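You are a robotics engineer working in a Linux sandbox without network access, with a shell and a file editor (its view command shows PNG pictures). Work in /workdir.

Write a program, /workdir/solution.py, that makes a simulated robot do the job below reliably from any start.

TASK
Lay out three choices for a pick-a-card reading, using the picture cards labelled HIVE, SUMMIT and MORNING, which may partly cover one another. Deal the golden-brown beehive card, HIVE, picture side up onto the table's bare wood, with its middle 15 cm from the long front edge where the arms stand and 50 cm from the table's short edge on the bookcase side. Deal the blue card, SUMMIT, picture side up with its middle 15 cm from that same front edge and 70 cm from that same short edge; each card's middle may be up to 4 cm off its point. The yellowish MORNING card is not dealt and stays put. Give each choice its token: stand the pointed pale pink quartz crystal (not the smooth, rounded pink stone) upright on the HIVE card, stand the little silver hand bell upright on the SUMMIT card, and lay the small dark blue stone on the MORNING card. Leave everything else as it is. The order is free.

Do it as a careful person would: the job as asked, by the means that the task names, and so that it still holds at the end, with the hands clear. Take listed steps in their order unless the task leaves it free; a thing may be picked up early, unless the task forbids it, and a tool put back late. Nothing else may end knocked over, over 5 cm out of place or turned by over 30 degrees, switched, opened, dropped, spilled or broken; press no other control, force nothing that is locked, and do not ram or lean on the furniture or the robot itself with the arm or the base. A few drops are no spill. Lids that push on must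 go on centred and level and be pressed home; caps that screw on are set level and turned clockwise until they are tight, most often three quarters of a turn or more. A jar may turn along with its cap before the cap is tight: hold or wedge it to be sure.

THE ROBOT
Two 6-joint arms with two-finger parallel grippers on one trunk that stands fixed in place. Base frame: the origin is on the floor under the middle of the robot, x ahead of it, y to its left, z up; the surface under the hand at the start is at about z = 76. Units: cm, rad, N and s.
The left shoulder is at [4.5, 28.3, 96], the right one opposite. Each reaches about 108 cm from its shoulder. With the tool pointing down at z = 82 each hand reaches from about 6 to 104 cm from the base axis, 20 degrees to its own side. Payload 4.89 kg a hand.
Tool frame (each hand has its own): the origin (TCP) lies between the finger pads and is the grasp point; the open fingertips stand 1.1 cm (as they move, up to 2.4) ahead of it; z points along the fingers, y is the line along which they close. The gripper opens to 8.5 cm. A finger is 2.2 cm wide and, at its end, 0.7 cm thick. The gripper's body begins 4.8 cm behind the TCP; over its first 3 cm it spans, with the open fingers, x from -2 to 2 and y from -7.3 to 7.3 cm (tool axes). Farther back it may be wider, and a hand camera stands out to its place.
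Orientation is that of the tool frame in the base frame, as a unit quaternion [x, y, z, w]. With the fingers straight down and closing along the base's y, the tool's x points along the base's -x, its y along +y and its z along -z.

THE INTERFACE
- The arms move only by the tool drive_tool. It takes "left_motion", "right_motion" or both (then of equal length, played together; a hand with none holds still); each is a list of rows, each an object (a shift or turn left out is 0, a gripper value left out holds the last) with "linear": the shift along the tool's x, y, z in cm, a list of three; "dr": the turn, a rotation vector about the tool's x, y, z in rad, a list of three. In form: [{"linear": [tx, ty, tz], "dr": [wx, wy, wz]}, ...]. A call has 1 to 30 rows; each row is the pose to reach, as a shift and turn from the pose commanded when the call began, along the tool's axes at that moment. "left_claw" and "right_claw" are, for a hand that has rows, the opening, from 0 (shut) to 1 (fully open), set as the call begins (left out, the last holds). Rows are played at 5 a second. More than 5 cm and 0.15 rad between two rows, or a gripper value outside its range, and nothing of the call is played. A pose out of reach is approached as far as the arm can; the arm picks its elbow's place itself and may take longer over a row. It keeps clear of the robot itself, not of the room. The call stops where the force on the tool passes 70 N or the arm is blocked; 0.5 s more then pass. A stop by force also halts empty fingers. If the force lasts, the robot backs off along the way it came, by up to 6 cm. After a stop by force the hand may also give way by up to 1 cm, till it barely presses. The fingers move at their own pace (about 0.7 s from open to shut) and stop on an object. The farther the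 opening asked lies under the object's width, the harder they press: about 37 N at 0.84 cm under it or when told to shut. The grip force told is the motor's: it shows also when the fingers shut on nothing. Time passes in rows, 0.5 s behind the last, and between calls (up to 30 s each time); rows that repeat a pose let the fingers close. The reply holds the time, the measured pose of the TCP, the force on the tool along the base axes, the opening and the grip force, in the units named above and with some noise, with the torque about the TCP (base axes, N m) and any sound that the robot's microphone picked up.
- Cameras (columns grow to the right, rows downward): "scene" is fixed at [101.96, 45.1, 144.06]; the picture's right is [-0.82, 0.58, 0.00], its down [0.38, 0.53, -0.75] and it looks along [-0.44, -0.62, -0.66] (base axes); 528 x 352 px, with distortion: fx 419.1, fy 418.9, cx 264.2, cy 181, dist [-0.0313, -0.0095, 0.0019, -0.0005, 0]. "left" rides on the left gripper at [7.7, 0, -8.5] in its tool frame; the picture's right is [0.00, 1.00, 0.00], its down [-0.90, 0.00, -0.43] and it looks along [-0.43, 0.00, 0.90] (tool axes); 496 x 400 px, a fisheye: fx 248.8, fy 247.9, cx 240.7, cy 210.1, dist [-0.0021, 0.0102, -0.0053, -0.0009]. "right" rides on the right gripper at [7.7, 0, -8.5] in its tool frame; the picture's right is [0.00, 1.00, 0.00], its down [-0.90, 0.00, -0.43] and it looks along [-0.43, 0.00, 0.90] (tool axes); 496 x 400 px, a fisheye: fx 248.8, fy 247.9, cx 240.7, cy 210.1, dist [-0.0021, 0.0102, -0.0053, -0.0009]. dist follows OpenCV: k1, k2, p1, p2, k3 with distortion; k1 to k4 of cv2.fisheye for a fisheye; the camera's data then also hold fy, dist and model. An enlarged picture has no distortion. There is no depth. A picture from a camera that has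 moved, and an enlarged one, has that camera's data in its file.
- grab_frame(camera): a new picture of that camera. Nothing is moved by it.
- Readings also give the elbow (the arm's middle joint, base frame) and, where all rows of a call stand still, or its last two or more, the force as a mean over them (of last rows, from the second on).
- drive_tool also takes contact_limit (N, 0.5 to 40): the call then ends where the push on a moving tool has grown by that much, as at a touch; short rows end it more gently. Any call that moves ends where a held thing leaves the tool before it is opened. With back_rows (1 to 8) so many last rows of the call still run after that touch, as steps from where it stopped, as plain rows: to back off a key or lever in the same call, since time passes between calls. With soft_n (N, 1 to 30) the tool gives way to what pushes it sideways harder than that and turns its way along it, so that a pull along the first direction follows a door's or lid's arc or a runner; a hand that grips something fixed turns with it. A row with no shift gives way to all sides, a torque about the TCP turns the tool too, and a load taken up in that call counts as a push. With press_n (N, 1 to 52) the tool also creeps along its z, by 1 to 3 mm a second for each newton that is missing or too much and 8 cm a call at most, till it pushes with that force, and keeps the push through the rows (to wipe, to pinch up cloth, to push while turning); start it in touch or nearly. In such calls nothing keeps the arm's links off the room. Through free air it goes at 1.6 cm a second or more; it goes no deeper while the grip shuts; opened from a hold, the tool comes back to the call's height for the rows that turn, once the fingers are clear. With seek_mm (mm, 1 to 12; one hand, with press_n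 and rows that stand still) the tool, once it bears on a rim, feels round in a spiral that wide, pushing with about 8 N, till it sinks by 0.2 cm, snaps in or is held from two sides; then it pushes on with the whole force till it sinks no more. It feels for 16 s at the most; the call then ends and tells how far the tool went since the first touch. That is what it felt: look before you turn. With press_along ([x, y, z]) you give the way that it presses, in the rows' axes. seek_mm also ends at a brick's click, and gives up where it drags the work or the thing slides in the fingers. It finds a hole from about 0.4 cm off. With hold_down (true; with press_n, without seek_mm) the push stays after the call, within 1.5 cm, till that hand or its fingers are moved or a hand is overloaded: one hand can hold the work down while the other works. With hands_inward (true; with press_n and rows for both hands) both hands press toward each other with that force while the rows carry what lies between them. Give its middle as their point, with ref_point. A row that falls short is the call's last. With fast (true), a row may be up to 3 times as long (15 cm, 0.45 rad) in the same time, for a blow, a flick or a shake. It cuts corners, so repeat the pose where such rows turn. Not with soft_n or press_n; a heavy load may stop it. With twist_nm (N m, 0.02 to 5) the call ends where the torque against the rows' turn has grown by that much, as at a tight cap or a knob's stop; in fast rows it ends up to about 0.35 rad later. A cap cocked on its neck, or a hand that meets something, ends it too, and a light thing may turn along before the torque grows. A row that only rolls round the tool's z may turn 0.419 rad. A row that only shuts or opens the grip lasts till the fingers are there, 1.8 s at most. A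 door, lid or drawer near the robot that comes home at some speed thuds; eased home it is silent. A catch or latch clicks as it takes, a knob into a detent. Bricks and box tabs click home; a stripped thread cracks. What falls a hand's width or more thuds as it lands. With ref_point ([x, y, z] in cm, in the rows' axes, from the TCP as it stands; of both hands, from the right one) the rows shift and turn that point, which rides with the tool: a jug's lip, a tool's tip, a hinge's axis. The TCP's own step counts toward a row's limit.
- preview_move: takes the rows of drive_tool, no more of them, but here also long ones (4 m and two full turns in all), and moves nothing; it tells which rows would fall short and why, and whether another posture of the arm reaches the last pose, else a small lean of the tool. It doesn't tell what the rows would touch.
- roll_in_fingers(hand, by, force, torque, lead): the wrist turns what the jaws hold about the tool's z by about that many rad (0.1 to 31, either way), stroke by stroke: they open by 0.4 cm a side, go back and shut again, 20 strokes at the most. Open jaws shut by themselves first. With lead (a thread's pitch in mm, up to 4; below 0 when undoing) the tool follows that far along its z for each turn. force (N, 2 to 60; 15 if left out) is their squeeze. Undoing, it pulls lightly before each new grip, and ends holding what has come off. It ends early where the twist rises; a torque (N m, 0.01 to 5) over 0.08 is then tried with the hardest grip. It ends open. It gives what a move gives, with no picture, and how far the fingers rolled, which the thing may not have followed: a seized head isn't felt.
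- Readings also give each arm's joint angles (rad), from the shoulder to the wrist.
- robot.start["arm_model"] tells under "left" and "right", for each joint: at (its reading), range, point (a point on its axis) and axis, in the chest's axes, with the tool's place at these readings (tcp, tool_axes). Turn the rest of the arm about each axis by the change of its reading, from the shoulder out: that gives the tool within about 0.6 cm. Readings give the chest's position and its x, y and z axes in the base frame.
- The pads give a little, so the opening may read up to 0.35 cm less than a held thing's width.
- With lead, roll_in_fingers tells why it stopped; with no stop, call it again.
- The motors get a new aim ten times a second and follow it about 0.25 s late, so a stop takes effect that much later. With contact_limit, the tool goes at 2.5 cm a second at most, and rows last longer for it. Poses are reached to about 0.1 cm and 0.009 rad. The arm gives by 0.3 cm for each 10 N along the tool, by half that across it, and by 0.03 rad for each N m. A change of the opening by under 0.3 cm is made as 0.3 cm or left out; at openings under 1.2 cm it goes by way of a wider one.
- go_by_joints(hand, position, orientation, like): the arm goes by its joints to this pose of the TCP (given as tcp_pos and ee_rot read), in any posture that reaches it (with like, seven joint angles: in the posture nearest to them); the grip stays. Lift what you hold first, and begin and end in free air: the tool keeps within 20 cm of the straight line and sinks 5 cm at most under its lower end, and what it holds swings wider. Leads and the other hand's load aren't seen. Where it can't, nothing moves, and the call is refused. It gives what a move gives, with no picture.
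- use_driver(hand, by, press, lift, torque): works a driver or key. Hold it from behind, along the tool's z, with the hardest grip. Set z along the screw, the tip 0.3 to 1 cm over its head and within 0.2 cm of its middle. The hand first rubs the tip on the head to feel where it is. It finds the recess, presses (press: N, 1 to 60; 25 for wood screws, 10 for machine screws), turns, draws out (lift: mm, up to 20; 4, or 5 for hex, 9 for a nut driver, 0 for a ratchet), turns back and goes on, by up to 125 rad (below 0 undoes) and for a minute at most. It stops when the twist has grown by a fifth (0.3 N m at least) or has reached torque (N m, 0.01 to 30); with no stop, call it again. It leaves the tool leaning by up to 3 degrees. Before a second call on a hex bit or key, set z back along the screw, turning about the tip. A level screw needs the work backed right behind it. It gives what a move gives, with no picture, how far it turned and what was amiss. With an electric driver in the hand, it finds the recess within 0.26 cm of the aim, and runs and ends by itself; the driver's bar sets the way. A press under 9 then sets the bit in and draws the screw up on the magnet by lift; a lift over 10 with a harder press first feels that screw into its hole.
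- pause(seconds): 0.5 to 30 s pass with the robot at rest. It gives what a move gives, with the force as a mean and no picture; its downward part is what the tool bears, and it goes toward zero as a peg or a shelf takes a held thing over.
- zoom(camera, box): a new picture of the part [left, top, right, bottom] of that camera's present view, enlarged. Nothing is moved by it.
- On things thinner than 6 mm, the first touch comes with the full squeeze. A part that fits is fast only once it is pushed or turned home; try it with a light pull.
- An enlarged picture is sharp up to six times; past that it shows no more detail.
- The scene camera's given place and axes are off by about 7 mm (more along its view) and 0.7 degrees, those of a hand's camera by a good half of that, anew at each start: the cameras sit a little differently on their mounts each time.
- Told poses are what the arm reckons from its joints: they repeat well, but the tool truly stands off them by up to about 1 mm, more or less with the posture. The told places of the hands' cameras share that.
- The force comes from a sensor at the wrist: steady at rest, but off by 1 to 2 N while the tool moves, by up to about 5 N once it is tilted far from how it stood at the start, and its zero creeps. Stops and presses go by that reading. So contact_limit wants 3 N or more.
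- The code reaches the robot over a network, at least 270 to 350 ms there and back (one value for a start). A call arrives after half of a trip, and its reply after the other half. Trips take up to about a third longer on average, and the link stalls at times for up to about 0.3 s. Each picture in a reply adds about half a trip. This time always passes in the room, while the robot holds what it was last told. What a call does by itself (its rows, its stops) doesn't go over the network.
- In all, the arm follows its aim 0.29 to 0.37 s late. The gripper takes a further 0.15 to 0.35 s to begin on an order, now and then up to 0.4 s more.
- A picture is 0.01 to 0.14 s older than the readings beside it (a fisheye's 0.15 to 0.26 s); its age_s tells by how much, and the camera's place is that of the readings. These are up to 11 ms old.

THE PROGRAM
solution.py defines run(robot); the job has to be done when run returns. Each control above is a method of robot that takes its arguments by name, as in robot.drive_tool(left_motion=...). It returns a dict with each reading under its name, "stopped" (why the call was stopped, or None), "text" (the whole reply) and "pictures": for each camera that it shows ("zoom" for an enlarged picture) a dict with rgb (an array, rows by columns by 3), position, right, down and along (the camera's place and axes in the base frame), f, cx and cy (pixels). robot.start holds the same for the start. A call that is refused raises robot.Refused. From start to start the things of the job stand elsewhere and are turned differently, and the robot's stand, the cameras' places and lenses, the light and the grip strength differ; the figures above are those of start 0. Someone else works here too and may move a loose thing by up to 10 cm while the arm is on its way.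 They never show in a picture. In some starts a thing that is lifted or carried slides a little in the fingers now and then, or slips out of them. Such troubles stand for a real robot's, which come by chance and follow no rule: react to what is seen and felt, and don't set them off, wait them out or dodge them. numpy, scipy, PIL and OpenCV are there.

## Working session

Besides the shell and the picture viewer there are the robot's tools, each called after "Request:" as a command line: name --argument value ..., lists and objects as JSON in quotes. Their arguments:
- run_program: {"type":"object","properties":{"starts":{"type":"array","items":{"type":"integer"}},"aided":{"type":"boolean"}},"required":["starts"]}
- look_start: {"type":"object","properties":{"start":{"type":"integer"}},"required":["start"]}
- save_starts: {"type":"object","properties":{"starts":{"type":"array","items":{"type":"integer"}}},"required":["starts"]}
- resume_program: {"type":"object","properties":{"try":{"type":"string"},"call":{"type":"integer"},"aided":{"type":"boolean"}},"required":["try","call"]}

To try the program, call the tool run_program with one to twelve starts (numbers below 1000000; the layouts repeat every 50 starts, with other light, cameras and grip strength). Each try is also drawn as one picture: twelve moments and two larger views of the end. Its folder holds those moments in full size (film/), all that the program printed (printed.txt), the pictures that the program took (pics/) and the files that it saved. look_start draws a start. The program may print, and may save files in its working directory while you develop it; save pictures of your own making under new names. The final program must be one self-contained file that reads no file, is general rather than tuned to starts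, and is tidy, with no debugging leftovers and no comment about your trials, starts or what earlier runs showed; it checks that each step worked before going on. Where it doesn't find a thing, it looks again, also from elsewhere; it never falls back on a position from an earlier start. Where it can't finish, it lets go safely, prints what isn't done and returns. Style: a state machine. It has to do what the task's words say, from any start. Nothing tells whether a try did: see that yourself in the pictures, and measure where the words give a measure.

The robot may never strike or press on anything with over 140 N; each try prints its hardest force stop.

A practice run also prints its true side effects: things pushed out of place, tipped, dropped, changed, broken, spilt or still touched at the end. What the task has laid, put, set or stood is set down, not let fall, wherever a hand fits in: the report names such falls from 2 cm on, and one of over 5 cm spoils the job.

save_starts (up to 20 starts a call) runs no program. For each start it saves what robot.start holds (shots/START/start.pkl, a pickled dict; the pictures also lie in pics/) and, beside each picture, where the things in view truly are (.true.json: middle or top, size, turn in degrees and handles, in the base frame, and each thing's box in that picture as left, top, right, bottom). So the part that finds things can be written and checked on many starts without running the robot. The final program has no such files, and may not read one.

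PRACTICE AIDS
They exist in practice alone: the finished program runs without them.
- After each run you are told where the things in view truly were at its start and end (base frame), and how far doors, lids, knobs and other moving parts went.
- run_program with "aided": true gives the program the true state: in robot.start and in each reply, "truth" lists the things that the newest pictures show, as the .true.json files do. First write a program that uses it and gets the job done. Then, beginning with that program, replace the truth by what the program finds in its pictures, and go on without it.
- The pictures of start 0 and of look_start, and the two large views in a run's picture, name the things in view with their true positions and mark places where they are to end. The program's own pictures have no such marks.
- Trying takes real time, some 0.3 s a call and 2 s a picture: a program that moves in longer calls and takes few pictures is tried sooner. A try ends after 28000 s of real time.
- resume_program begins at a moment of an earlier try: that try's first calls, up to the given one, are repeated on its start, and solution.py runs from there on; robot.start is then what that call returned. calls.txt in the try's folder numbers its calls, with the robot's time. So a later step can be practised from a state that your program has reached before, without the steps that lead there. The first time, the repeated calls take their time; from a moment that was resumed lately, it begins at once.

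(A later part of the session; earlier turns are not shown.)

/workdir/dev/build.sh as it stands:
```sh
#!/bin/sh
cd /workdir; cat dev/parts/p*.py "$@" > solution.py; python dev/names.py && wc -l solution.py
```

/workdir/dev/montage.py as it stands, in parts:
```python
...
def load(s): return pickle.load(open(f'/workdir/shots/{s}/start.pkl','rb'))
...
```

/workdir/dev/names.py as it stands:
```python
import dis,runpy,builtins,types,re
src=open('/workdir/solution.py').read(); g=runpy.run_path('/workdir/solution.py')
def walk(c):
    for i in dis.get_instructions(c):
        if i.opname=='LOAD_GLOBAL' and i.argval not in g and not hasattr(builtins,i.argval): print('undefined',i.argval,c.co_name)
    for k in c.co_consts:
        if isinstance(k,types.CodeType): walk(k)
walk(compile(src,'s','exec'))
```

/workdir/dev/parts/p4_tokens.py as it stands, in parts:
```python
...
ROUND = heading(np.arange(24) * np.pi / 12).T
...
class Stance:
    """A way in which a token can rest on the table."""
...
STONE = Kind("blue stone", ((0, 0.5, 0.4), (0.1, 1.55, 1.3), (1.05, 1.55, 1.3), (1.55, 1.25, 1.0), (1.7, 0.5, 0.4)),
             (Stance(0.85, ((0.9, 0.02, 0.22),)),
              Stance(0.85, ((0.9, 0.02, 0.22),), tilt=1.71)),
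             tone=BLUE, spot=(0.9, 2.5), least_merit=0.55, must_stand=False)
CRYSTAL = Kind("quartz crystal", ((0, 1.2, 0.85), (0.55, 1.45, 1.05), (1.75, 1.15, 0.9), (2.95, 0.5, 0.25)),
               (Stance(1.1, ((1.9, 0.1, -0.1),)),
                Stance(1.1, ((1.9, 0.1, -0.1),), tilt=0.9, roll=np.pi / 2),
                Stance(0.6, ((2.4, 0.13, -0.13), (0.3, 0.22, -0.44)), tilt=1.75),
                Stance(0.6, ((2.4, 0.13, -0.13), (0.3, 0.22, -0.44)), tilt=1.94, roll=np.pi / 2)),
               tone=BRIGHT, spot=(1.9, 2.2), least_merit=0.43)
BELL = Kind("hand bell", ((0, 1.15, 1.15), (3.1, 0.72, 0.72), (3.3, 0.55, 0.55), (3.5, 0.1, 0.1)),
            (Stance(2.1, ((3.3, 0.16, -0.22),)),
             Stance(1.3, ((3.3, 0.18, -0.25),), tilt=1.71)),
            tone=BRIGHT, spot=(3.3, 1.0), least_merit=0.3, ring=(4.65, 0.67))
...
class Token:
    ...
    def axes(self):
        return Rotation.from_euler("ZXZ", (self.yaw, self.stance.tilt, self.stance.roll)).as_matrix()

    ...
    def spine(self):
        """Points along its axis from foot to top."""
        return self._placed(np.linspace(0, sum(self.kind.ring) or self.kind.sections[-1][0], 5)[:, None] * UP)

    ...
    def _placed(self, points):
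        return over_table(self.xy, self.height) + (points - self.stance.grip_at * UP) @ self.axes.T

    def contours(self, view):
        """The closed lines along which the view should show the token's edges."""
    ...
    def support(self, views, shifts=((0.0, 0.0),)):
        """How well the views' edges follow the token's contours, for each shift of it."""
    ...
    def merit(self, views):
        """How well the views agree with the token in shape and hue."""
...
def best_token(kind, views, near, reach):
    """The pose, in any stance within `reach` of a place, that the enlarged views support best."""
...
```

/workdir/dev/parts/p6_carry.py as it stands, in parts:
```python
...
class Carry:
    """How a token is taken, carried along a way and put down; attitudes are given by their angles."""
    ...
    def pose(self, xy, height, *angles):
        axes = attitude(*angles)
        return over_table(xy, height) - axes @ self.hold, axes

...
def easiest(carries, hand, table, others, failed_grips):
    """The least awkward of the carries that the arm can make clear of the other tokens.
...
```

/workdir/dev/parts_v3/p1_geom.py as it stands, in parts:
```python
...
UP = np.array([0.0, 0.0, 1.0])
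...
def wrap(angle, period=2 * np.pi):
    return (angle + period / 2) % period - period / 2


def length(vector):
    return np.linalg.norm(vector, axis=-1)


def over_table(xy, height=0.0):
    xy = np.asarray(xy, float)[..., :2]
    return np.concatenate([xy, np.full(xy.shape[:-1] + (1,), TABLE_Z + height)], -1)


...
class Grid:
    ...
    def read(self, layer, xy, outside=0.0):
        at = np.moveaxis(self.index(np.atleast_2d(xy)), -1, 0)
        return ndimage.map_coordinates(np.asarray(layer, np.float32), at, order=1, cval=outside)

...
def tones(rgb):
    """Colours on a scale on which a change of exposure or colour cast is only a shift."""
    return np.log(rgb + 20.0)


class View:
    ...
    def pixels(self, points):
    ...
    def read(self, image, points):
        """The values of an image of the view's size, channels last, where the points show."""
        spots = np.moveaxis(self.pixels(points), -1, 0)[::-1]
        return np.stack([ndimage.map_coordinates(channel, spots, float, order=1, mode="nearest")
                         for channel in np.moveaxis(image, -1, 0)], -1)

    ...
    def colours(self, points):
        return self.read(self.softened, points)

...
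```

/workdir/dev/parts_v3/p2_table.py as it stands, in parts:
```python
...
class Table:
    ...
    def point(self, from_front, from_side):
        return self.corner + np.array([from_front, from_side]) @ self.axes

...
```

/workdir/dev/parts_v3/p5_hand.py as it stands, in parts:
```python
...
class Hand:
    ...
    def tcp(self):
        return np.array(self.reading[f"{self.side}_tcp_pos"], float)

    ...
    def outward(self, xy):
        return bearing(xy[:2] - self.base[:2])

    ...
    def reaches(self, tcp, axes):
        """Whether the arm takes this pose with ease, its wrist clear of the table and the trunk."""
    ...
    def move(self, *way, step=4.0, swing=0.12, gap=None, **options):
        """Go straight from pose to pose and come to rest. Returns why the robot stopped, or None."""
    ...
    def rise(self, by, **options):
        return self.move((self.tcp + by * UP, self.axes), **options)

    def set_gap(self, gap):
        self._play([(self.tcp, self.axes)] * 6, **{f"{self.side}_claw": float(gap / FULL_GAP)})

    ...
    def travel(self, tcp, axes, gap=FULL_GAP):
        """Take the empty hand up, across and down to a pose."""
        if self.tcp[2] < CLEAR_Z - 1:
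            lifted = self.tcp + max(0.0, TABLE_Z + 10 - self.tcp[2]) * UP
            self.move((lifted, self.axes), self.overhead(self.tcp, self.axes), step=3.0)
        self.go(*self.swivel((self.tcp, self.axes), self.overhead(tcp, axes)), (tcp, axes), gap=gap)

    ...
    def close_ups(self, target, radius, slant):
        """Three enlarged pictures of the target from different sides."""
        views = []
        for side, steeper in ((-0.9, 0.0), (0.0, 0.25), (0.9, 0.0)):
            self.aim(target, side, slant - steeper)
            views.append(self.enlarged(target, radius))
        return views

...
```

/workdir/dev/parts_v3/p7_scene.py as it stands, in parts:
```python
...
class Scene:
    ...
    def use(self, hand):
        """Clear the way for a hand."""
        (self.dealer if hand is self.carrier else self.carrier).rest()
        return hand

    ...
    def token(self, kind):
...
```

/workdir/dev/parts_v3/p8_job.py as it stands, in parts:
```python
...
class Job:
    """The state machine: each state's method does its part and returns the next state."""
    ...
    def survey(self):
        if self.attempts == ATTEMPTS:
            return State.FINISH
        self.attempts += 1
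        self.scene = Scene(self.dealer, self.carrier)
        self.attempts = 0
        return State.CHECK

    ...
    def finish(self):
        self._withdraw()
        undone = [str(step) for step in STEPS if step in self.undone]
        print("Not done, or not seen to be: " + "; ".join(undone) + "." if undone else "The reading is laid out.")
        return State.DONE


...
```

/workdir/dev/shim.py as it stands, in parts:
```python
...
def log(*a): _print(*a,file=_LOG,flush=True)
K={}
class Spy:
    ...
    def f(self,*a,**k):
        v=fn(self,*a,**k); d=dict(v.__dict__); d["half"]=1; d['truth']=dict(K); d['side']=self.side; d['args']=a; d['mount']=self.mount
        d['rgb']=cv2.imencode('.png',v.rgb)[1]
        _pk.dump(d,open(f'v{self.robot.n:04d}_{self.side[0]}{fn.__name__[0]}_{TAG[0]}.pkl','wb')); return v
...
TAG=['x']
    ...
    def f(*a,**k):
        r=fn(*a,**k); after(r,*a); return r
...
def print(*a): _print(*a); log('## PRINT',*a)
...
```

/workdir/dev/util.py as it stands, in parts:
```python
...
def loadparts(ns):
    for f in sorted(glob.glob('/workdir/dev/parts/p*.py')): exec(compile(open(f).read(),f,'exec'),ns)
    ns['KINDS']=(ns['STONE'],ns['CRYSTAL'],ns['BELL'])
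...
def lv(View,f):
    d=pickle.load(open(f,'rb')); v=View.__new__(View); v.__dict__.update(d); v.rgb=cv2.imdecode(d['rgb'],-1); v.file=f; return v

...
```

```bash
cd /workdir; cat > dev/e12.py <<'E'

def run(robot):
    robot=Spy(robot); job=Job(robot); seed=int(job.dealer.tcp[0]*100); rng=np.random.default_rng(seed)
    job.survey(); sc=job.scene; R=job.carrier
    for k in (STONE,CRYSTAL,BELL): sc.token(k)
    plan=[(CRYSTAL,(41,89))]*10+[(CRYSTAL,(16,72))]*10+[(STONE,(16,105))]*5+[(BELL,(17,88))]*3
    for kind,pt in plan:
        try:
            tok=sc.tokens[kind]; oth=[o for o in sc.tokens.values() if o is not tok]; sc.use(R)
            goal=sc.table.point(*pt)
            if min(length(goal-o.xy) for o in oth)<9: goal=sc.table.point(17,72 if kind is CRYSTAL else 120)
            way=np.linspace(tok.xy,goal,4); base=tok.yaw-np.pi/2*(tok.stance.tilt>0)
            yaw=R.outward(tok.xy)+wrap(base-R.outward(tok.xy),np.pi)
            c=easiest([(l+abs(d),Carry(tok,way,(yaw+d,l),(R.outward(goal),l))) for l in (0,.15,.3,.45) for d in (0,.4,-.4,.8,-.8)],R,sc.table,oth,[])
            p,A=c.pick_pose; R.travel(p+7*UP,A,gap=4.7); R.move((p,A),step=.7,contact_limit=6); R.set_gap(0)
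            if R.gap<.8: log('## PRINT missed'); R.set_gap(4.7)
            else:
                for l in range(200):
                    q=c.pose(goal,tok.height+rng.uniform(2.8,4),c.put[0]+rng.uniform(-1,1),c.put[1]+rng.uniform(-.9,.9),rng.uniform(-.5,.5))
                    if R.reaches(*q): break
                R.move(*[(a+4*UP,b) for a,b in c.poses],q,step=2.5); R.set_gap(6)
            R.rise(14); robot.grab_frame(camera='right'); t=K[kind.name]
            TAG[0]=kind.name.split()[1]; place=np.array(t['centre'][:2])+rng.normal(0,1,2)
            V=R.close_ups(over_table(place,2.0),7.5,.75); t=K[kind.name]; f=best_token(kind,V,place,4.0); sc.tokens[kind]=f
            log('## DROP',TAG[0],robot.n,t['centre'],'tilt',t['tilt'],'found',f.stance.tilt,'m %.2f'%f.merit(V),'err %.1f'%length(f.spine[2,:2]-t['centre'][:2]))
        except Trouble as e: log('## PRINT',e)
    job.finish()
E
dev/build.sh dev/shim.py dev/e12.py
```

```text
1401 solution.py
```

Request:
run_program --starts '[3,8,11,16,19,24]' --aided true

```text
start 3: the program ran to its end; ended at 1205 s after 451 calls; force stops 0; side effects: quartz tipped; bell tipped; quartz crystal was let fall 4 cm into its place; blue stone was let fall 3 cm into its place; picture: runs/029_start3/film.png
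truly, at the start (base frame, cm): hive card middle [84.6, 13.1, 76.8], its own corners [[76.4, 15.7, 77.1], [79.2, 6.5, 76.3], [92.8, 10.5, 76.4], [90.0, 19.8, 77.1]], 100% lying open; bare table edge top [48.5, 5.0, 76.0], turned -90.0 degrees; summit card middle [85.9, 12.3, 76.6], its own corners [[79.9, 18.5, 77.2], [82.3, 4.5, 76.1], [91.9, 6.2, 76.1], [89.4, 20.1, 77.1]], 100% lying open; quartz crystal middle [88.6, -4.2, 77.5], turned -134.0 degrees; hand bell middle [72.6, -14.7, 78.8], turned 80.0 degrees; blue stone middle [59.0, -4.2, 76.8], turned 37.0 degrees; morning card middle [87.0, 10.1, 76.1], its own corners [[79.1, 13.6, 76.0], [80.9, 4.0, 76.1], [94.8, 6.6, 76.0], [93.1, 16.1, 76.0]], 100% lying open; bottle cap middle [90.1, 26.4, 83.5], turned -70.0 degrees; bottle cap middle [92.2, 20.0, 83.5], turned -56.0 degrees; purple stone middle [72.5, 46.0, 77.0], turned 145.0 degrees; marbled begin card middle [71.4, 0.9, 76.1], its own corners [[65.5, 7.1, 76.0], [63.4, -2.4, 76.0], [77.3, -5.4, 76.0], [79.3, 4.1, 76.1]], 100% lying open; white taper candle middle [98.7, 16.6, 93.8], turned -90.0 degrees; mint oil bottle middle [90.1, 26.4, 80.0], turned -70.0 degrees; rain card middle [71.5, 45.9, 76.1], its own corners [[64.1, 50.3, 76.1], [64.7, 40.6, 76.1], [78.9, 41.6, 76.1], [78.2, 51.3, 76.1]], 100% lying open; shelter card middle [71.4, 46.1, 76.2], its own corners [[64.0, 50.5, 76.1], [64.6, 40.8, 76.1], [78.8, 41.7, 76.1], [78.2, 51.4, 76.1]], 100% lying open; jasper chip middle [86.7, 24.7, 76.3], turned -70.0 degrees
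truly, at the end (base frame, cm): hive card middle [84.6, 13.1, 76.8], its own corners [[76.4, 15.7, 77.1], [79.2, 6.5, 76.3], [92.8, 10.5, 76.4], [90.0, 19.8, 77.1]], 100% lying open; bare table edge top [48.5, 5.0, 76.0], turned -90.0 degrees; summit card middle [85.9, 12.3, 76.6], its own corners [[79.9, 18.5, 77.2], [82.3, 4.5, 76.1], [91.9, 6.2, 76.1], [89.4, 20.1, 77.1]], 100% lying open; quartz crystal middle [50.3, 9.4, 76.8], turned 10.0 degrees; hand bell middle [52.2, -16.9, 76.7], turned 150.0 degrees; blue stone middle [53.7, -30.1, 76.8], turned -27.0 degrees; morning card middle [87.0, 10.1, 76.1], its own corners [[79.1, 13.6, 76.0], [80.9, 4.0, 76.1], [94.8, 6.6, 76.0], [93.1, 16.1, 76.0]], 100% lying open; renewal card middle [71.9, 59.9, 76.2], its own corners [[65.2, 65.3, 76.1], [64.5, 55.6, 76.1], [78.6, 54.5, 76.1], [79.4, 64.2, 76.1]], 100% lying open; pink stone middle [73.0, 59.9, 77.0], turned -74.0 degrees; marbled listen card middle [72.5, -51.5, 76.1], its own corners [[64.9, -47.4, 76.0], [65.9, -57.1, 76.0], [80.1, -55.6, 76.0], [79.0, -46.0, 76.0]], 100% lying open; shelter card middle [71.4, 46.1, 76.2], its own corners [[64.0, 50.5, 76.1], [64.6, 40.8, 76.1], [78.8, 41.7, 76.1], [78.2, 51.4, 76.1]], 100% lying open; purple stone middle [72.5, 46.0, 77.0], turned 145.0 degrees; rain card middle [71.5, 45.9, 76.1], its own corners [[64.1, 50.3, 76.1], [64.7, 40.6, 76.1], [78.9, 41.6, 76.1], [78.2, 51.3, 76.1]], 100% lying open
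truly, parts that move: lighter trigger slides from 0 (shut) to 9 (open) mm: -0 at the start, -0 to -0 on the way, -0 at the end; card box lid turns from 0 (shut) to 105 (open) degrees: -0 at the start, -0 to -0 on the way, -0 at the end; bell clapper turns from -28 (shut) to 28 (open) degrees: 13.6 at the start, 5 to 13.6 on the way, 9.7 at the end
Not done, or not seen to be: find the blue stone; find the quartz crystal; find the hand bell; draw the HIVE card onto the wood; draw the SUMMIT card onto the wood; put the blue stone on the MORNING card; deal the SUMMIT card to its point; deal the HIVE card to its point; put the hand bell on the SUMMIT card; put the quartz crystal on the HIVE card.

start 8: the program ran to its end; ended at 1191 s after 445 calls; force stops 0; side effects: quartz tipped; bell tipped; blue stone was let fall 3 cm into its place; picture: runs/029_start8/film.png
truly, at the start (base frame, cm): hive card middle [84.6, 8.1, 76.8], its own corners [[76.4, 10.7, 77.1], [79.2, 1.5, 76.3], [92.8, 5.5, 76.4], [90.0, 14.8, 77.1]], 100% lying open; bare table edge top [48.5, 0.0, 76.0], turned -90.0 degrees; summit card middle [85.9, 7.3, 76.6], its own corners [[79.9, 13.5, 77.2], [82.3, -0.5, 76.1], [91.9, 1.2, 76.1], [89.4, 15.1, 77.1]], 100% lying open; quartz crystal middle [90.4, -34.7, 77.5], turned 79.0 degrees; hand bell middle [72.2, -14.2, 78.8], turned -159.0 degrees; blue stone middle [53.0, -11.0, 76.8], turned -53.0 degrees; morning card middle [87.0, 5.1, 76.1], its own corners [[79.1, 8.6, 76.0], [80.9, -1.0, 76.1], [94.8, 1.6, 76.0], [93.1, 11.1, 76.0]], 100% lying open; purple stone middle [72.5, 41.0, 77.0], turned 145.0 degrees; shelter card middle [71.4, 41.1, 76.2], its own corners [[64.0, 45.5, 76.1], [64.6, 35.8,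 76.1], [78.8, 36.7, 76.1], [78.2, 46.4, 76.1]], 100% lying open; rain card middle [71.5, 40.9, 76.1], its own corners [[64.1, 45.3, 76.1], [64.7, 35.6, 76.1], [78.9, 36.6, 76.1], [78.2, 46.3, 76.1]], 100% lying open; bottle cap middle [90.1, 21.4, 83.5], turned -70.0 degrees; white tealight middle [87.5, 33.0, 76.7], turned -90.0 degrees; trust card middle [72.0, -42.6, 76.9], its own corners [[64.8, -37.9, 76.8], [65.0, -47.6, 76.8], [79.2, -47.3, 76.9], [79.0, -37.6, 76.9]], 100% lying open; moss card middle [72.0, -42.5, 76.8], its own corners [[64.8, -37.8, 76.8], [65.0, -47.5, 76.8], [79.2, -47.2, 76.8], [79.0, -37.5, 76.8]], 100% lying open; breeze card middle [72.0, -42.5, 76.8], its own corners [[64.7, -37.9, 76.7], [65.0, -47.6, 76.7], [79.2, -47.2, 76.7], [78.9, -37.5, 76.7]], 100% lying open; mint oil bottle middle [90.1, 21.4, 80.0], turned -70.0 degrees
truly, at the end (base frame, cm): hive card middle [84.6, 8.1, 76.8], its own corners [[76.4, 10.7, 77.1], [79.2, 1.5, 76.3], [92.8, 5.5, 76.4], [90.0, 14.8, 77.1]], 100% lying open; bare table edge top [48.5, 0.0, 76.0], turned -90.0 degrees; summit card middle [85.9, 7.3, 76.6], its own corners [[79.9, 13.5, 77.2], [82.3, -0.5, 76.1], [91.9, 1.2, 76.1], [89.4, 15.1, 77.1]], 100% lying open; quartz crystal middle [54.7, -1.4, 76.7], turned 120.0 degrees; hand bell middle [50.9, -17.6, 76.7], turned 125.0 degrees; blue stone middle [46.0, -34.8, 76.7], turned 71.0 degrees; morning card middle [87.0, 5.1, 76.1], its own corners [[79.1, 8.6, 76.0], [80.9, -1.0, 76.1], [94.8, 1.6, 76.0], [93.1, 11.1, 76.0]], 100% lying open; renewal card middle [71.9, 54.9, 76.2], its own corners [[65.2, 60.3, 76.1], [64.5, 50.6, 76.1], [78.6, 49.5, 76.1], [79.4, 59.2, 76.1]], 100% lying open; pink stone middle [73.0, 54.9, 77.0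], turned -74.0 degrees; marbled listen card middle [72.5, -56.5, 76.1], its own corners [[64.9, -52.4, 76.0], [65.9, -62.1, 76.0], [80.1, -60.6, 76.0], [79.0, -51.0, 76.0]], 100% lying open; trust card middle [72.0, -42.6, 76.9], its own corners [[64.8, -37.9, 76.8], [65.0, -47.6, 76.8], [79.2, -47.3, 76.9], [79.0, -37.6, 76.9]], 100% lying open; ember card middle [71.9, -42.5, 76.5], its own corners [[64.7, -37.8, 76.4], [64.9, -47.5, 76.4], [79.1, -47.2, 76.5], [78.9, -37.5, 76.4]], 100% lying open; shelter card middle [71.4, 41.1, 76.2], its own corners [[64.0, 45.5, 76.1], [64.6, 35.8, 76.1], [78.8, 36.7, 76.1], [78.2, 46.4, 76.1]], 100% lying open; purple stone middle [72.5, 41.0, 77.0], turned 145.0 degrees; rain card middle [71.5, 40.9, 76.1], its own corners [[64.1, 45.3, 76.1], [64.7, 35.6, 76.1], [78.9, 36.6, 76.1], [78.2, 46.3, 76.1]], 100% lying open
truly, parts that move: lighter trigger slides from 0 (shut) to 9 (open) mm: -0 at the start, -0 to -0 on the way, -0 at the end
Not done, or not seen to be: find the blue stone; find the quartz crystal; find the hand bell; draw the HIVE card onto the wood; draw the SUMMIT card onto the wood; put the blue stone on the MORNING card; deal the SUMMIT card to its point; deal the HIVE card to its point; put the hand bell on the SUMMIT card; put the quartz crystal on the HIVE card.

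start 11: the program ran to its end; ended at 1180 s after 446 calls; force stops 0; side effects: quartz tipped; bell tipped; quartz was dropped, not set down; quartz crystal was let fall 6 cm into its place; hand bell was let fall 4 cm into its place; picture: runs/029_start11/film.png
truly, at the start (base frame, cm): hive card middle [84.6, 13.1, 76.8], its own corners [[76.4, 15.7, 77.1], [79.2, 6.5, 76.3], [92.8, 10.5, 76.4], [90.0, 19.8, 77.1]], 100% lying open; bare table edge top [48.5, 5.0, 76.0], turned -90.0 degrees; summit card middle [85.9, 12.3, 76.6], its own corners [[79.9, 18.5, 77.2], [82.3, 4.5, 76.1], [91.9, 6.2, 76.1], [89.4, 20.1, 77.1]], 100% lying open; quartz crystal middle [93.2, -28.9, 77.5], turned 15.0 degrees; hand bell middle [83.8, -12.1, 78.8], turned 150.0 degrees; blue stone middle [37.5, 6.2, 76.8], turned 45.0 degrees; morning card middle [87.0, 10.1, 76.1], its own corners [[79.1, 13.6, 76.0], [80.9, 4.0, 76.1], [94.8, 6.6, 76.0], [93.1, 16.1, 76.0]], 100% lying open; marbled begin card middle [71.4, 0.9, 76.1], its own corners [[65.5, 7.1, 76.0], [63.4, -2.4, 76.0], [77.3, -5.4, 76.0], [79.3, 4.1, 76.1]], 100% lying open; purple stone middle [72.5, 46.0, 77.0], turned 145.0 degrees; rain card middle [71.5, 45.9, 76.1], its own corners [[64.1, 50.3, 76.1], [64.7, 40.6, 76.1], [78.9, 41.6, 76.1], [78.2, 51.3, 76.1]], 100% lying open; shelter card middle [71.4, 46.1, 76.2], its own corners [[64.0, 50.5, 76.1], [64.6, 40.8, 76.1], [78.8, 41.7, 76.1], [78.2, 51.4, 76.1]], 100% lying open; marbled breathe card middle [74.4, 2.3, 76.0], its own corners [[66.7, 6.1, 76.0], [68.1, -3.5, 76.0], [82.1, -1.5, 76.0], [80.7, 8.1, 76.0]], 100% lying open; trust card middle [72.0, -37.6, 76.9], its own corners [[64.8, -32.9, 76.8], [65.0, -42.6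, 76.8], [79.2, -42.3, 76.9], [79.0, -32.6, 76.9]], 100% lying open; moss card middle [72.0, -37.5, 76.8], its own corners [[64.8, -32.8, 76.8], [65.0, -42.5, 76.8], [79.2, -42.2, 76.8], [79.0, -32.5, 76.8]], 100% lying open; ember card middle [71.9, -37.5, 76.5], its own corners [[64.7, -32.8, 76.4], [64.9, -42.5, 76.4], [79.1, -42.2, 76.5], [78.9, -32.5, 76.4]], 100% lying open; frost card middle [72.0, -37.5, 76.3], its own corners [[64.8, -32.7, 76.2], [65.0, -42.4, 76.2], [79.2, -42.2, 76.2], [79.0, -32.5, 76.2]], 100% lying open
truly, at the end (base frame, cm): hive card middle [84.6, 13.1, 76.8], its own corners [[76.4, 15.7, 77.1], [79.2, 6.5, 76.3], [92.8, 10.5, 76.4], [90.0, 19.8, 77.1]], 100% lying open; bare table edge top [48.5, 5.0, 76.0], turned -90.0 degrees; summit card middle [85.9, 12.3, 76.6], its own corners [[79.9, 18.5, 77.2], [82.3, 4.5, 76.1], [91.9, 6.2, 76.1], [89.4, 20.1, 77.1]], 100% lying open; quartz crystal middle [53.8, 5.5, 76.8], turned 163.0 degrees; hand bell middle [50.9, -13.8, 76.7], turned -88.0 degrees; blue stone middle [49.4, -27.5, 76.7], turned -142.0 degrees; morning card middle [87.0, 10.1, 76.1], its own corners [[79.1, 13.6, 76.0], [80.9, 4.0, 76.1], [94.8, 6.6, 76.0], [93.1, 16.1, 76.0]], 100% lying open; renewal card middle [71.9, 59.9, 76.2], its own corners [[65.2, 65.3, 76.1], [64.5, 55.6, 76.1], [78.6, 54.5, 76.1], [79.4, 64.2, 76.1]], 100% lying open; pink stone middle [73.0, 59.9, 77.0], turned -74.0 degrees; marbled listen card middle [72.5, -51.5, 76.1], its own corners [[64.9, -47.4, 76.0], [65.9, -57.1, 76.0], [80.1, -55.6, 76.0], [79.0, -46.0, 76.0]], 100% lying open; shelter card middle [71.4, 46.1, 76.2], its own corners [[64.0, 50.5, 76.1], [64.6, 40.8, 76.1], [78.8, 41.7, 76.1], [78.2, 51.4, 76.1]], 100%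 lying open; purple stone middle [72.5, 46.0, 77.0], turned 145.0 degrees; rain card middle [71.5, 45.9, 76.1], its own corners [[64.1, 50.3, 76.1], [64.7, 40.6, 76.1], [78.9, 41.6, 76.1], [78.2, 51.3, 76.1]], 100% lying open
truly, parts that move: lighter trigger slides from 0 (shut) to 9 (open) mm: -0 at the start, -0 to -0 on the way, -0 at the end; card box lid turns from 0 (shut) to 105 (open) degrees: -0 at the start, -0 to -0 on the way, -0 at the end
Not done, or not seen to be: find the blue stone; find the quartz crystal; find the hand bell; draw the HIVE card onto the wood; draw the SUMMIT card onto the wood; put the blue stone on the MORNING card; deal the SUMMIT card to its point; deal the HIVE card to its point; put the hand bell on the SUMMIT card; put the quartz crystal on the HIVE card.

start 16: the program ran to its end; ended at 1164 s after 440 calls; force stops 0; side effects: quartz tipped; bell tipped; hand bell was let fall 3 cm into its place; picture: runs/029_start16/film.png
truly, at the start (base frame, cm): hive card middle [89.6, 8.1, 76.8], its own corners [[81.4, 10.7, 77.1], [84.2, 1.5, 76.3], [97.8, 5.5, 76.4], [95.0, 14.8, 77.1]], 100% lying open; bare table edge top [53.5, 0.0, 76.0], turned -90.0 degrees; summit card middle [90.9, 7.3, 76.6], its own corners [[84.9, 13.5, 77.2], [87.3, -0.5, 76.1], [96.9, 1.2, 76.1], [94.4, 15.1, 77.1]], 100% lying open; quartz crystal middle [73.9, -17.2, 77.5], turned -85.0 degrees; hand bell middle [101.1, -24.2, 78.8], turned 105.0 degrees; blue stone middle [56.8, 2.8, 76.8], turned -12.0 degrees; morning card middle [92.0, 5.1, 76.1], its own corners [[84.1, 8.6, 76.0], [85.9, -1.0, 76.1], [99.8, 1.6, 76.0], [98.1, 11.1, 76.0]], 100% lying open; marbled begin card middle [76.4, -4.1, 76.1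], its own corners [[70.5, 2.1, 76.0], [68.4, -7.4, 76.0], [82.3, -10.4, 76.0], [84.3, -0.9, 76.1]], 100% lying open; shelter card middle [76.4, 41.1, 76.2], its own corners [[69.0, 45.5, 76.1], [69.6, 35.8, 76.1], [83.8, 36.7, 76.1], [83.2, 46.4, 76.1]], 100% lying open; rain card middle [76.5, 40.9, 76.1], its own corners [[69.1, 45.3, 76.1], [69.7, 35.6, 76.1], [83.9, 36.6, 76.1], [83.2, 46.3, 76.1]], 100% lying open; purple stone middle [77.5, 41.0, 77.0], turned 145.0 degrees; marbled breathe card middle [79.4, -2.7, 76.0], its own corners [[71.7, 1.1, 76.0], [73.1, -8.5, 76.0], [87.1, -6.5, 76.0], [85.7, 3.1, 76.0]], 100% lying open; trust card middle [77.0, -42.6, 76.9], its own corners [[69.8, -37.9, 76.8], [70.0, -47.6, 76.8], [84.2, -47.3, 76.9], [84.0, -37.6, 76.9]], 100% lying open; moss card middle [77.0, -42.5, 76.8], its own corners [[69.8, -37.8, 76.8], [70.0, -47.5, 76.8], [84.2, -47.2, 76.8], [84.0, -37.5, 76.8]], 100% lying open; nest card middle [77.0, -42.5, 76.5], its own corners [[69.8, -37.8, 76.5], [70.0, -47.5, 76.5], [84.2, -47.2, 76.5], [84.0, -37.5, 76.5]], 100% lying open; ember card middle [76.9, -42.5, 76.5], its own corners [[69.7, -37.8, 76.4], [69.9, -47.5, 76.4], [84.1, -47.2, 76.5], [83.9, -37.5, 76.4]], 100% lying open
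truly, at the end (base frame, cm): hive card middle [89.6, 8.1, 76.8], its own corners [[81.4, 10.7, 77.1], [84.2, 1.5, 76.3], [97.8, 5.5, 76.4], [95.0, 14.8, 77.1]], 100% lying open; bare table edge top [53.5, 0.0, 76.0], turned -90.0 degrees; summit card middle [90.9, 7.3, 76.6], its own corners [[84.9, 13.5, 77.2], [87.3, -0.5, 76.1], [96.9, 1.2, 76.1], [94.4, 15.1, 77.1]], 100% lying open; quartz crystal middle [53.6, -8.7, 77.3], turned -172.0 degrees; hand bell middle [59.5, -18.2, 76.7], turned 83.0 degrees; blue stone middle [55.1, -34.9, 76.7], turned 158.0 degrees; morning card middle [92.0, 5.1, 76.1], its own corners [[84.1, 8.6, 76.0], [85.9, -1.0, 76.1], [99.8, 1.6, 76.0], [98.1, 11.1, 76.0]], 100% lying open; renewal card middle [76.9, 54.9, 76.2], its own corners [[70.2, 60.3, 76.1], [69.5, 50.6, 76.1], [83.6, 49.5, 76.1], [84.4, 59.2, 76.1]], 100% lying open; pink stone middle [78.0, 54.9, 77.0], turned -74.0 degrees; marbled listen card middle [77.5, -56.5, 76.1], its own corners [[69.9, -52.4, 76.0], [70.9, -62.1, 76.0], [85.1, -60.6, 76.0], [84.0, -51.0, 76.0]], 100% lying open
truly, parts that move: lighter trigger slides from 0 (shut) to 9 (open) mm: -0 at the start, -0 to -0 on the way, -0 at the end; bell clapper turns from -28 (shut) to 28 (open) degrees: 12.9 at the start, 12.6 to 12.9 on the way, 12.9 at the end
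Not done, or not seen to be: find the blue stone; find the quartz crystal; find the hand bell; draw the HIVE card onto the wood; draw the SUMMIT card onto the wood; put the blue stone on the MORNING card; deal the SUMMIT card to its point; deal the HIVE card to its point; put the hand bell on the SUMMIT card; put the quartz crystal on the HIVE card.

start 19: the program ran to its end; ended at 1189 s after 437 calls; force stops 0; side effects: quartz tipped; bell tipped; hand bell was let fall 4 cm into its place; blue stone was let fall 3 cm into its place; picture: runs/029_start19/film.png
truly, at the start (base frame, cm): hive card middle [89.6, 13.1, 76.8], its own corners [[81.4, 15.7, 77.1], [84.2, 6.5, 76.3], [97.8, 10.5, 76.4], [95.0, 19.8, 77.1]], 100% lying open; bare table edge top [53.5, 5.0, 76.0], turned -90.0 degrees; summit card middle [90.9, 12.3, 76.6], its own corners [[84.9, 18.5, 77.2], [87.3, 4.5, 76.1], [96.9, 6.2, 76.1], [94.4, 20.1, 77.1]], 100% lying open; quartz crystal middle [88.0, -21.9, 77.5], turned -113.0 degrees; hand bell middle [80.7, -26.8, 78.8], turned -173.0 degrees; blue stone middle [58.1, -0.5, 76.8], turned 86.0 degrees; morning card middle [92.0, 10.1, 76.1], its own corners [[84.1, 13.6, 76.0], [85.9, 4.0, 76.1], [99.8, 6.6, 76.0], [98.1, 16.1, 76.0]], 100% lying open; trust card middle [77.0, -37.6, 76.9], its own corners [[69.8, -32.9, 76.8], [70.0, -42.6, 76.8], [84.2, -42.3, 76.9], [84.0, -32.6, 76.9]], 100% lying open; moss card middle [77.0, -37.5, 76.8], its own corners [[69.8, -32.8, 76.8], [70.0, -42.5, 76.8], [84.2, -42.2, 76.8], [84.0, -32.5, 76.8]], 100% lying open; gate card middle [77.0, -37.5, 76.7], its own corners [[69.9, -32.8, 76.6], [70.0, -42.5, 76.6], [84.2, -42.3, 76.6], [84.1, -32.6, 76.6]],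 100% lying open; well card middle [77.0, -37.5, 76.4], its own corners [[69.9, -32.8, 76.3], [70.0, -42.5, 76.3], [84.2, -42.3, 76.3], [84.1, -32.6, 76.3]], 100% lying open; frost card middle [77.0, -37.5, 76.3], its own corners [[69.8, -32.7, 76.2], [70.0, -42.4, 76.2], [84.2, -42.2, 76.2], [84.0, -32.5, 76.2]], 100% lying open; marbled begin card middle [76.4, 0.9, 76.1], its own corners [[70.5, 7.1, 76.0], [68.4, -2.4, 76.0], [82.3, -5.4, 76.0], [84.3, 4.1, 76.1]], 100% lying open; purple stone middle [77.5, 46.0, 77.0], turned 145.0 degrees; shelter card middle [76.4, 46.1, 76.2], its own corners [[69.0, 50.5, 76.1], [69.6, 40.8, 76.1], [83.8, 41.7, 76.1], [83.2, 51.4, 76.1]], 100% lying open; rain card middle [76.5, 45.9, 76.1], its own corners [[69.1, 50.3, 76.1], [69.7, 40.6, 76.1], [83.9, 41.6, 76.1], [83.2, 51.3, 76.1]], 100% lying open
truly, at the end (base frame, cm): hive card middle [89.6, 13.1, 76.8], its own corners [[81.4, 15.7, 77.1], [84.2, 6.5, 76.3], [97.8, 10.5, 76.4], [95.0, 19.8, 77.1]], 100% lying open; bare table edge top [53.5, 5.0, 76.0], turned -90.0 degrees; summit card middle [90.9, 12.3, 76.6], its own corners [[84.9, 18.5, 77.2], [87.3, 4.5, 76.1], [96.9, 6.2, 76.1], [94.4, 20.1, 77.1]], 100% lying open; quartz crystal middle [55.7, -1.9, 76.8], turned 4.0 degrees; hand bell middle [54.5, -9.3, 76.7], turned -39.0 degrees; blue stone middle [60.2, -27.7, 76.8], turned 88.0 degrees; morning card middle [92.0, 10.1, 76.1], its own corners [[84.1, 13.6, 76.0], [85.9, 4.0, 76.1], [99.8, 6.6, 76.0], [98.1, 16.1, 76.0]], 100% lying open; renewal card middle [76.9, 59.9, 76.2], its own corners [[70.2, 65.3, 76.1], [69.5, 55.6, 76.1], [83.6, 54.5, 76.1], [84.4, 64.2, 76.1]], 100% lying open; pink stone middle [78.0, 59.9, 77.0], turned -74.0 degrees
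truly, parts that move: lighter trigger slides from 0 (shut) to 9 (open) mm: -0 at the start, -0 to -0 on the way, -0 at the end; bell clapper turns from -28 (shut) to 28 (open) degrees: 7.6 at the start, 5 to 8.3 on the way, 5 at the end
Not done, or not seen to be: find the blue stone; find the quartz crystal; find the hand bell; draw the HIVE card onto the wood; draw the SUMMIT card onto the wood; put the blue stone on the MORNING card; deal the SUMMIT card to its point; deal the HIVE card to its point; put the hand bell on the SUMMIT card; put the quartz crystal on the HIVE card.

start 24: the program ran to its end; ended at 1215 s after 443 calls; force stops 0; side effects: quartz tipped; bell tipped; blue stone was let fall 2 cm into its place; picture: runs/029_start24/film.png
truly, at the start (base frame, cm): hive card middle [79.6, 8.1, 76.8], its own corners [[71.4, 10.7, 77.1], [74.2, 1.5, 76.3], [87.8, 5.5, 76.4], [85.0, 14.8, 77.1]], 100% lying open; bare table edge top [43.5, 0.0, 76.0], turned -90.0 degrees; summit card middle [80.9, 7.3, 76.6], its own corners [[74.9, 13.5, 77.2], [77.3, -0.5, 76.1], [86.9, 1.2, 76.1], [84.4, 15.1, 77.1]], 100% lying open; quartz crystal middle [73.3, -29.4, 77.5], turned -174.0 degrees; hand bell middle [68.5, -17.9, 78.8], turned -37.0 degrees; blue stone middle [51.6, -18.5, 76.8], turned -146.0 degrees; morning card middle [82.0, 5.1, 76.1], its own corners [[74.1, 8.6, 76.0], [75.9, -1.0, 76.1], [89.8, 1.6, 76.0], [88.1, 11.1, 76.0]], 100% lying open; purple stone middle [67.5, 41.0, 77.0], turned 145.0 degrees; shelter card middle [66.4, 41.1, 76.2], its own corners [[59.0, 45.5, 76.1], [59.6, 35.8, 76.1], [73.8, 36.7, 76.1], [73.2, 46.4, 76.1]], 100% lying open; rain card middle [66.5, 40.9, 76.1], its own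 corners [[59.1, 45.3, 76.1], [59.7, 35.6, 76.1], [73.9, 36.6, 76.1], [73.2, 46.3, 76.1]], 100% lying open; bottle cap middle [85.1, 21.4, 83.5], turned -70.0 degrees; trust card middle [67.0, -42.6, 76.9], its own corners [[59.8, -37.9, 76.8], [60.0, -47.6, 76.8], [74.2, -47.3, 76.9], [74.0, -37.6, 76.9]], 100% lying open; moss card middle [67.0, -42.5, 76.8], its own corners [[59.8, -37.8, 76.8], [60.0, -47.5, 76.8], [74.2, -47.2, 76.8], [74.0, -37.5, 76.8]], 100% lying open; breeze card middle [67.0, -42.5, 76.8], its own corners [[59.7, -37.9, 76.7], [60.0, -47.6, 76.7], [74.2, -47.2, 76.7], [73.9, -37.5, 76.7]], 100% lying open; orchard card middle [67.0, -42.5, 76.7], its own corners [[59.8, -37.8, 76.7], [60.0, -47.5, 76.7], [74.2, -47.2, 76.7], [74.0, -37.5, 76.7]], 100% lying open; nest card middle [67.0, -42.5, 76.5], its own corners [[59.8, -37.8, 76.5], [60.0, -47.5, 76.5], [74.2, -47.2, 76.5], [74.0, -37.5, 76.5]], 100% lying open
truly, at the end (base frame, cm): hive card middle [79.6, 8.1, 76.8], its own corners [[71.4, 10.7, 77.1], [74.2, 1.5, 76.3], [87.8, 5.5, 76.4], [85.0, 14.8, 77.1]], 100% lying open; bare table edge top [43.5, 0.0, 76.0], turned -90.0 degrees; summit card middle [80.9, 7.3, 76.6], its own corners [[74.9, 13.5, 77.2], [77.3, -0.5, 76.1], [86.9, 1.2, 76.1], [84.4, 15.1, 77.1]], 100% lying open; quartz crystal middle [47.6, -1.5, 76.8], turned -127.0 degrees; hand bell middle [45.0, -19.0, 76.7], turned -31.0 degrees; blue stone middle [45.2, -35.5, 76.8], turned -149.0 degrees; morning card middle [82.0, 5.1, 76.1], its own corners [[74.1, 8.6, 76.0], [75.9, -1.0, 76.1], [89.8, 1.6, 76.0], [88.1, 11.1, 76.0]], 100% lying open; pink stone middle [68.0, 54.9, 77.0], turned -74.0 degrees; renewal card middle [66.9, 54.9, 76.2], its own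 corners [[60.2, 60.3, 76.1], [59.5, 50.6, 76.1], [73.6, 49.5, 76.1], [74.4, 59.2, 76.1]], 100% lying open; marbled listen card middle [67.5, -56.5, 76.1], its own corners [[59.9, -52.4, 76.0], [60.9, -62.1, 76.0], [75.1, -60.6, 76.0], [74.0, -50.9, 76.0]], 100% lying open; trust card middle [67.0, -42.6, 76.9], its own corners [[59.8, -37.9, 76.8], [60.0, -47.6, 76.8], [74.2, -47.3, 76.9], [74.0, -37.6, 76.9]], 100% lying open; moss card middle [67.0, -42.5, 76.8], its own corners [[59.8, -37.8, 76.8], [60.0, -47.5, 76.8], [74.2, -47.2, 76.8], [74.0, -37.5, 76.8]], 100% lying open; ember card middle [66.9, -42.5, 76.5], its own corners [[59.7, -37.8, 76.4], [59.9, -47.4, 76.4], [74.1, -47.2, 76.5], [73.9, -37.5, 76.4]], 100% lying open; purple stone middle [67.5, 41.0, 77.0], turned 145.0 degrees; shelter card middle [66.4, 41.1, 76.2], its own corners [[59.0, 45.5, 76.1], [59.6, 35.8, 76.1], [73.8, 36.7, 76.1], [73.2, 46.4, 76.1]], 100% lying open; rain card middle [66.5, 40.9, 76.1], its own corners [[59.1, 45.3, 76.1], [59.7, 35.6, 76.1], [73.9, 36.6, 76.1], [73.2, 46.3, 76.1]], 100% lying open
truly, parts that move: lighter trigger slides from 0 (shut) to 9 (open) mm: -0 at the start, -0 to -0 on the way, -0 at the end; bell clapper turns from -28 (shut) to 28 (open) degrees: 13.3 at the start, -5 to 16.4 on the way, 1.3 at the end
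Not done, or not seen to be: find the blue stone; find the quartz crystal; find the hand bell; draw the HIVE card onto the wood; draw the SUMMIT card onto the wood; put the blue stone on the MORNING card; deal the SUMMIT card to its point; deal the HIVE card to its point; put the hand bell on the SUMMIT card; put the quartz crystal on the HIVE card.
```

```bash
cd /workdir; dev/build.sh; python - <<'E'
import glob,re,collections
R=collections.defaultdict(list)
for f in sorted(glob.glob('/workdir/runs/029_*/log.txt')):
    L=open(f).read()
    for k,n,c,t,fo,m,e in re.findall(r'## DROP (\w+) (\d+) (\[.*?\]) tilt (\d+) found ([\d.]+) m ([-\d.]+) err ([\d.]+)',L):
        R[k,int(t)//6*6,float(fo)].append((float(m),float(e),f.split('/')[3][9:],int(n),eval(c)[2]))
    print(f[14:26],[l[9:60] for l in L.split('\n') if 'PRINT' in l and 'Not done' not in l])
for k in sorted(R):
    v=sorted(R[k]); print(k,len(v),'min',v[:2],'maxerr',max(x[1] for x in v))
E
```

```text
1316 solution.py
029_start11/ []
029_start16/ []
029_start19/ ['missed']
029_start24/ ['missed']
029_start3/l ['missed']
029_start8/l []
('bell', 0, 0.0) 1 min [(0.69, 0.0, '16', 411, 78.8)] maxerr 0.0
('bell', 90, 1.71) 1 min [(0.39, 0.3, '8', 430, 76.9)] maxerr 0.3
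('bell', 96, 1.71) 16 min [(0.52, 0.1, '24', 442, 76.7), (0.54, 0.1, '24', 428, 76.7)] maxerr 0.3
('crystal', 0, 0.0) 16 min [(0.71, 0.1, '19', 212, 77.5), (0.73, 0.0, '19', 199, 77.5)] maxerr 0.3
('crystal', 84, 0.9) 1 min [(0.61, 0.4, '16', 326, 77.3)] maxerr 0.4
('crystal', 84, 1.75) 1 min [(0.52, 0.1, '19', 296, 77.2)] maxerr 0.1
('crystal', 96, 1.75) 95 min [(0.45, 0.2, '19', 59, 76.8), (0.5, 0.1, '19', 171, 76.8)] maxerr 0.3
('crystal', 102, 1.75) 2 min [(0.58, 0.1, '8', 248, 76.9), (0.75, 0.2, '16', 116, 76.9)] maxerr 0.2
('crystal', 108, 1.75) 1 min [(0.66, 0.2, '8', 332, 76.7)] maxerr 0.2
('crystal', 108, 1.94) 3 min [(0.59, 0.1, '24', 107, 76.9), (0.72, 0.2, '19', 268, 76.9)] maxerr 0.2
('crystal', 114, 1.94) 1 min [(0.58, 0.1, '16', 228, 76.8)] maxerr 0.1
('stone', 0, 0.0) 20 min [(0.8, 0.0, '3', 380, 76.8), (0.81, 0.0, '3', 366, 76.8)] maxerr 0.3
('stone', 96, 1.71) 1 min [(0.79, 0.1, '16', 355, 77.2)] maxerr 0.1
('stone', 168, 0.0) 7 min [(0.74, 0.1, '16', 369, 76.7), (0.74, 0.1, '16', 397, 76.7)] maxerr 0.2
('stone', 168, 1.71) 2 min [(0.73, 0.3, '19', 380, 76.7), (0.8, 0.1, '11', 375, 76.7)] maxerr 0.3
```

```bash
cd /workdir; cat > dev/t27.py <<'E'
import sys; sys.path.insert(0,'/workdir/dev')
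import util,pickle,glob,dataclasses; util.loadparts(globals())
rows=[]
for s,n in ((19,59),(19,171),(19,296),(16,326)):
    F=[f'/workdir/runs/029_start{s}/v{m:04d}_re_crystal.pkl' for m in (n-4,n-2,n)]
    V=[util.lv(View,f) for f in F]; near=pickle.load(open(F[0],'rb'))['args'][0][:2]
    t=best_token(CRYSTAL,V,near,4.0)
    hs=[]
    for height,*hue in t.stance.hues:
        rims=[t._placed(height*UP)+0.4*ROUND@v.axes[:,:2].T for v in V]
        r,g,b=np.median([tones(v.colours(rim)) for v,rim in zip(V,rims)],(0,1)); hs.append(np.round([r-g,b-g,np.exp(g)-20],2).tolist())
    print(s,n,t.stance.tilt,round(t.support(V)[0],2),round(t.merit(V),2),hs)
    for roll in (np.pi/4,np.pi/2,3*np.pi/4):
        K=dataclasses.replace(CRYSTAL,stances=(Stance(.6,CRYSTAL.stances[2].hues,1.5,roll),)); u=best_token(K,V,near,4.0); print('   1.5',round(roll,2),round(u.support(V)[0],2),round(u.merit(V),2))
    ims=[]
    for v in V:
        im=v.rgb.copy()
        for l in t.contours(v): cv2.polylines(im,[np.rint(v.pixels(l)).astype(np.int32)],True,(0,255,0),1)
        c=v.pixels(t.spine[2]); ims.append(cv2.resize(cv2.getRectSubPix(im,(180,180),tuple(map(float,c))),(260,260)))
    rows.append(np.vstack(ims))
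cv2.imwrite('/workdir/dev/o.png',np.hstack(rows)[...,::-1])
E
python dev/t27.py; grep -h "DROP crystal" runs/029_*/log.txt | awk '{print $(NF-2)}' | sort -n | head -20 | tr '\n' ' '
```

```text
19 59 1.75 0.99 0.45 [[0.03, -0.04, 240.58], [0.01, -0.1, 225.6]]
   1.5 0.79 0.7 0.13
   1.5 1.57 0.56 0.02
   1.5 2.36 0.73 0.19
19 171 1.75 1.02 0.5 [[0.03, -0.04, 242.92], [0.01, -0.12, 248.4]]
   1.5 0.79 0.57 0.06
   1.5 1.57 0.5 0.0
   1.5 2.36 0.72 0.16
19 296 1.75 0.58 0.52 [[0.14, -0.17, 157.86], [0.2, -0.43, 152.74]]
   1.5 0.79 0.74 0.67
   1.5 1.57 0.51 0.44
   1.5 2.36 0.45 0.38
16 326 0.9 0.66 0.61 [[0.12, -0.15, 201.76]]
   1.5 0.79 0.88 0.71
   1.5 1.57 0.8 0.63
   1.5 2.36 0.66 0.47
0.45 0.50 0.52 0.58 0.58 0.59 0.60 0.61 0.62 0.63 0.66 0.67 0.67 0.68 0.68 0.68 0.68 0.69 0.69 0.69 
```

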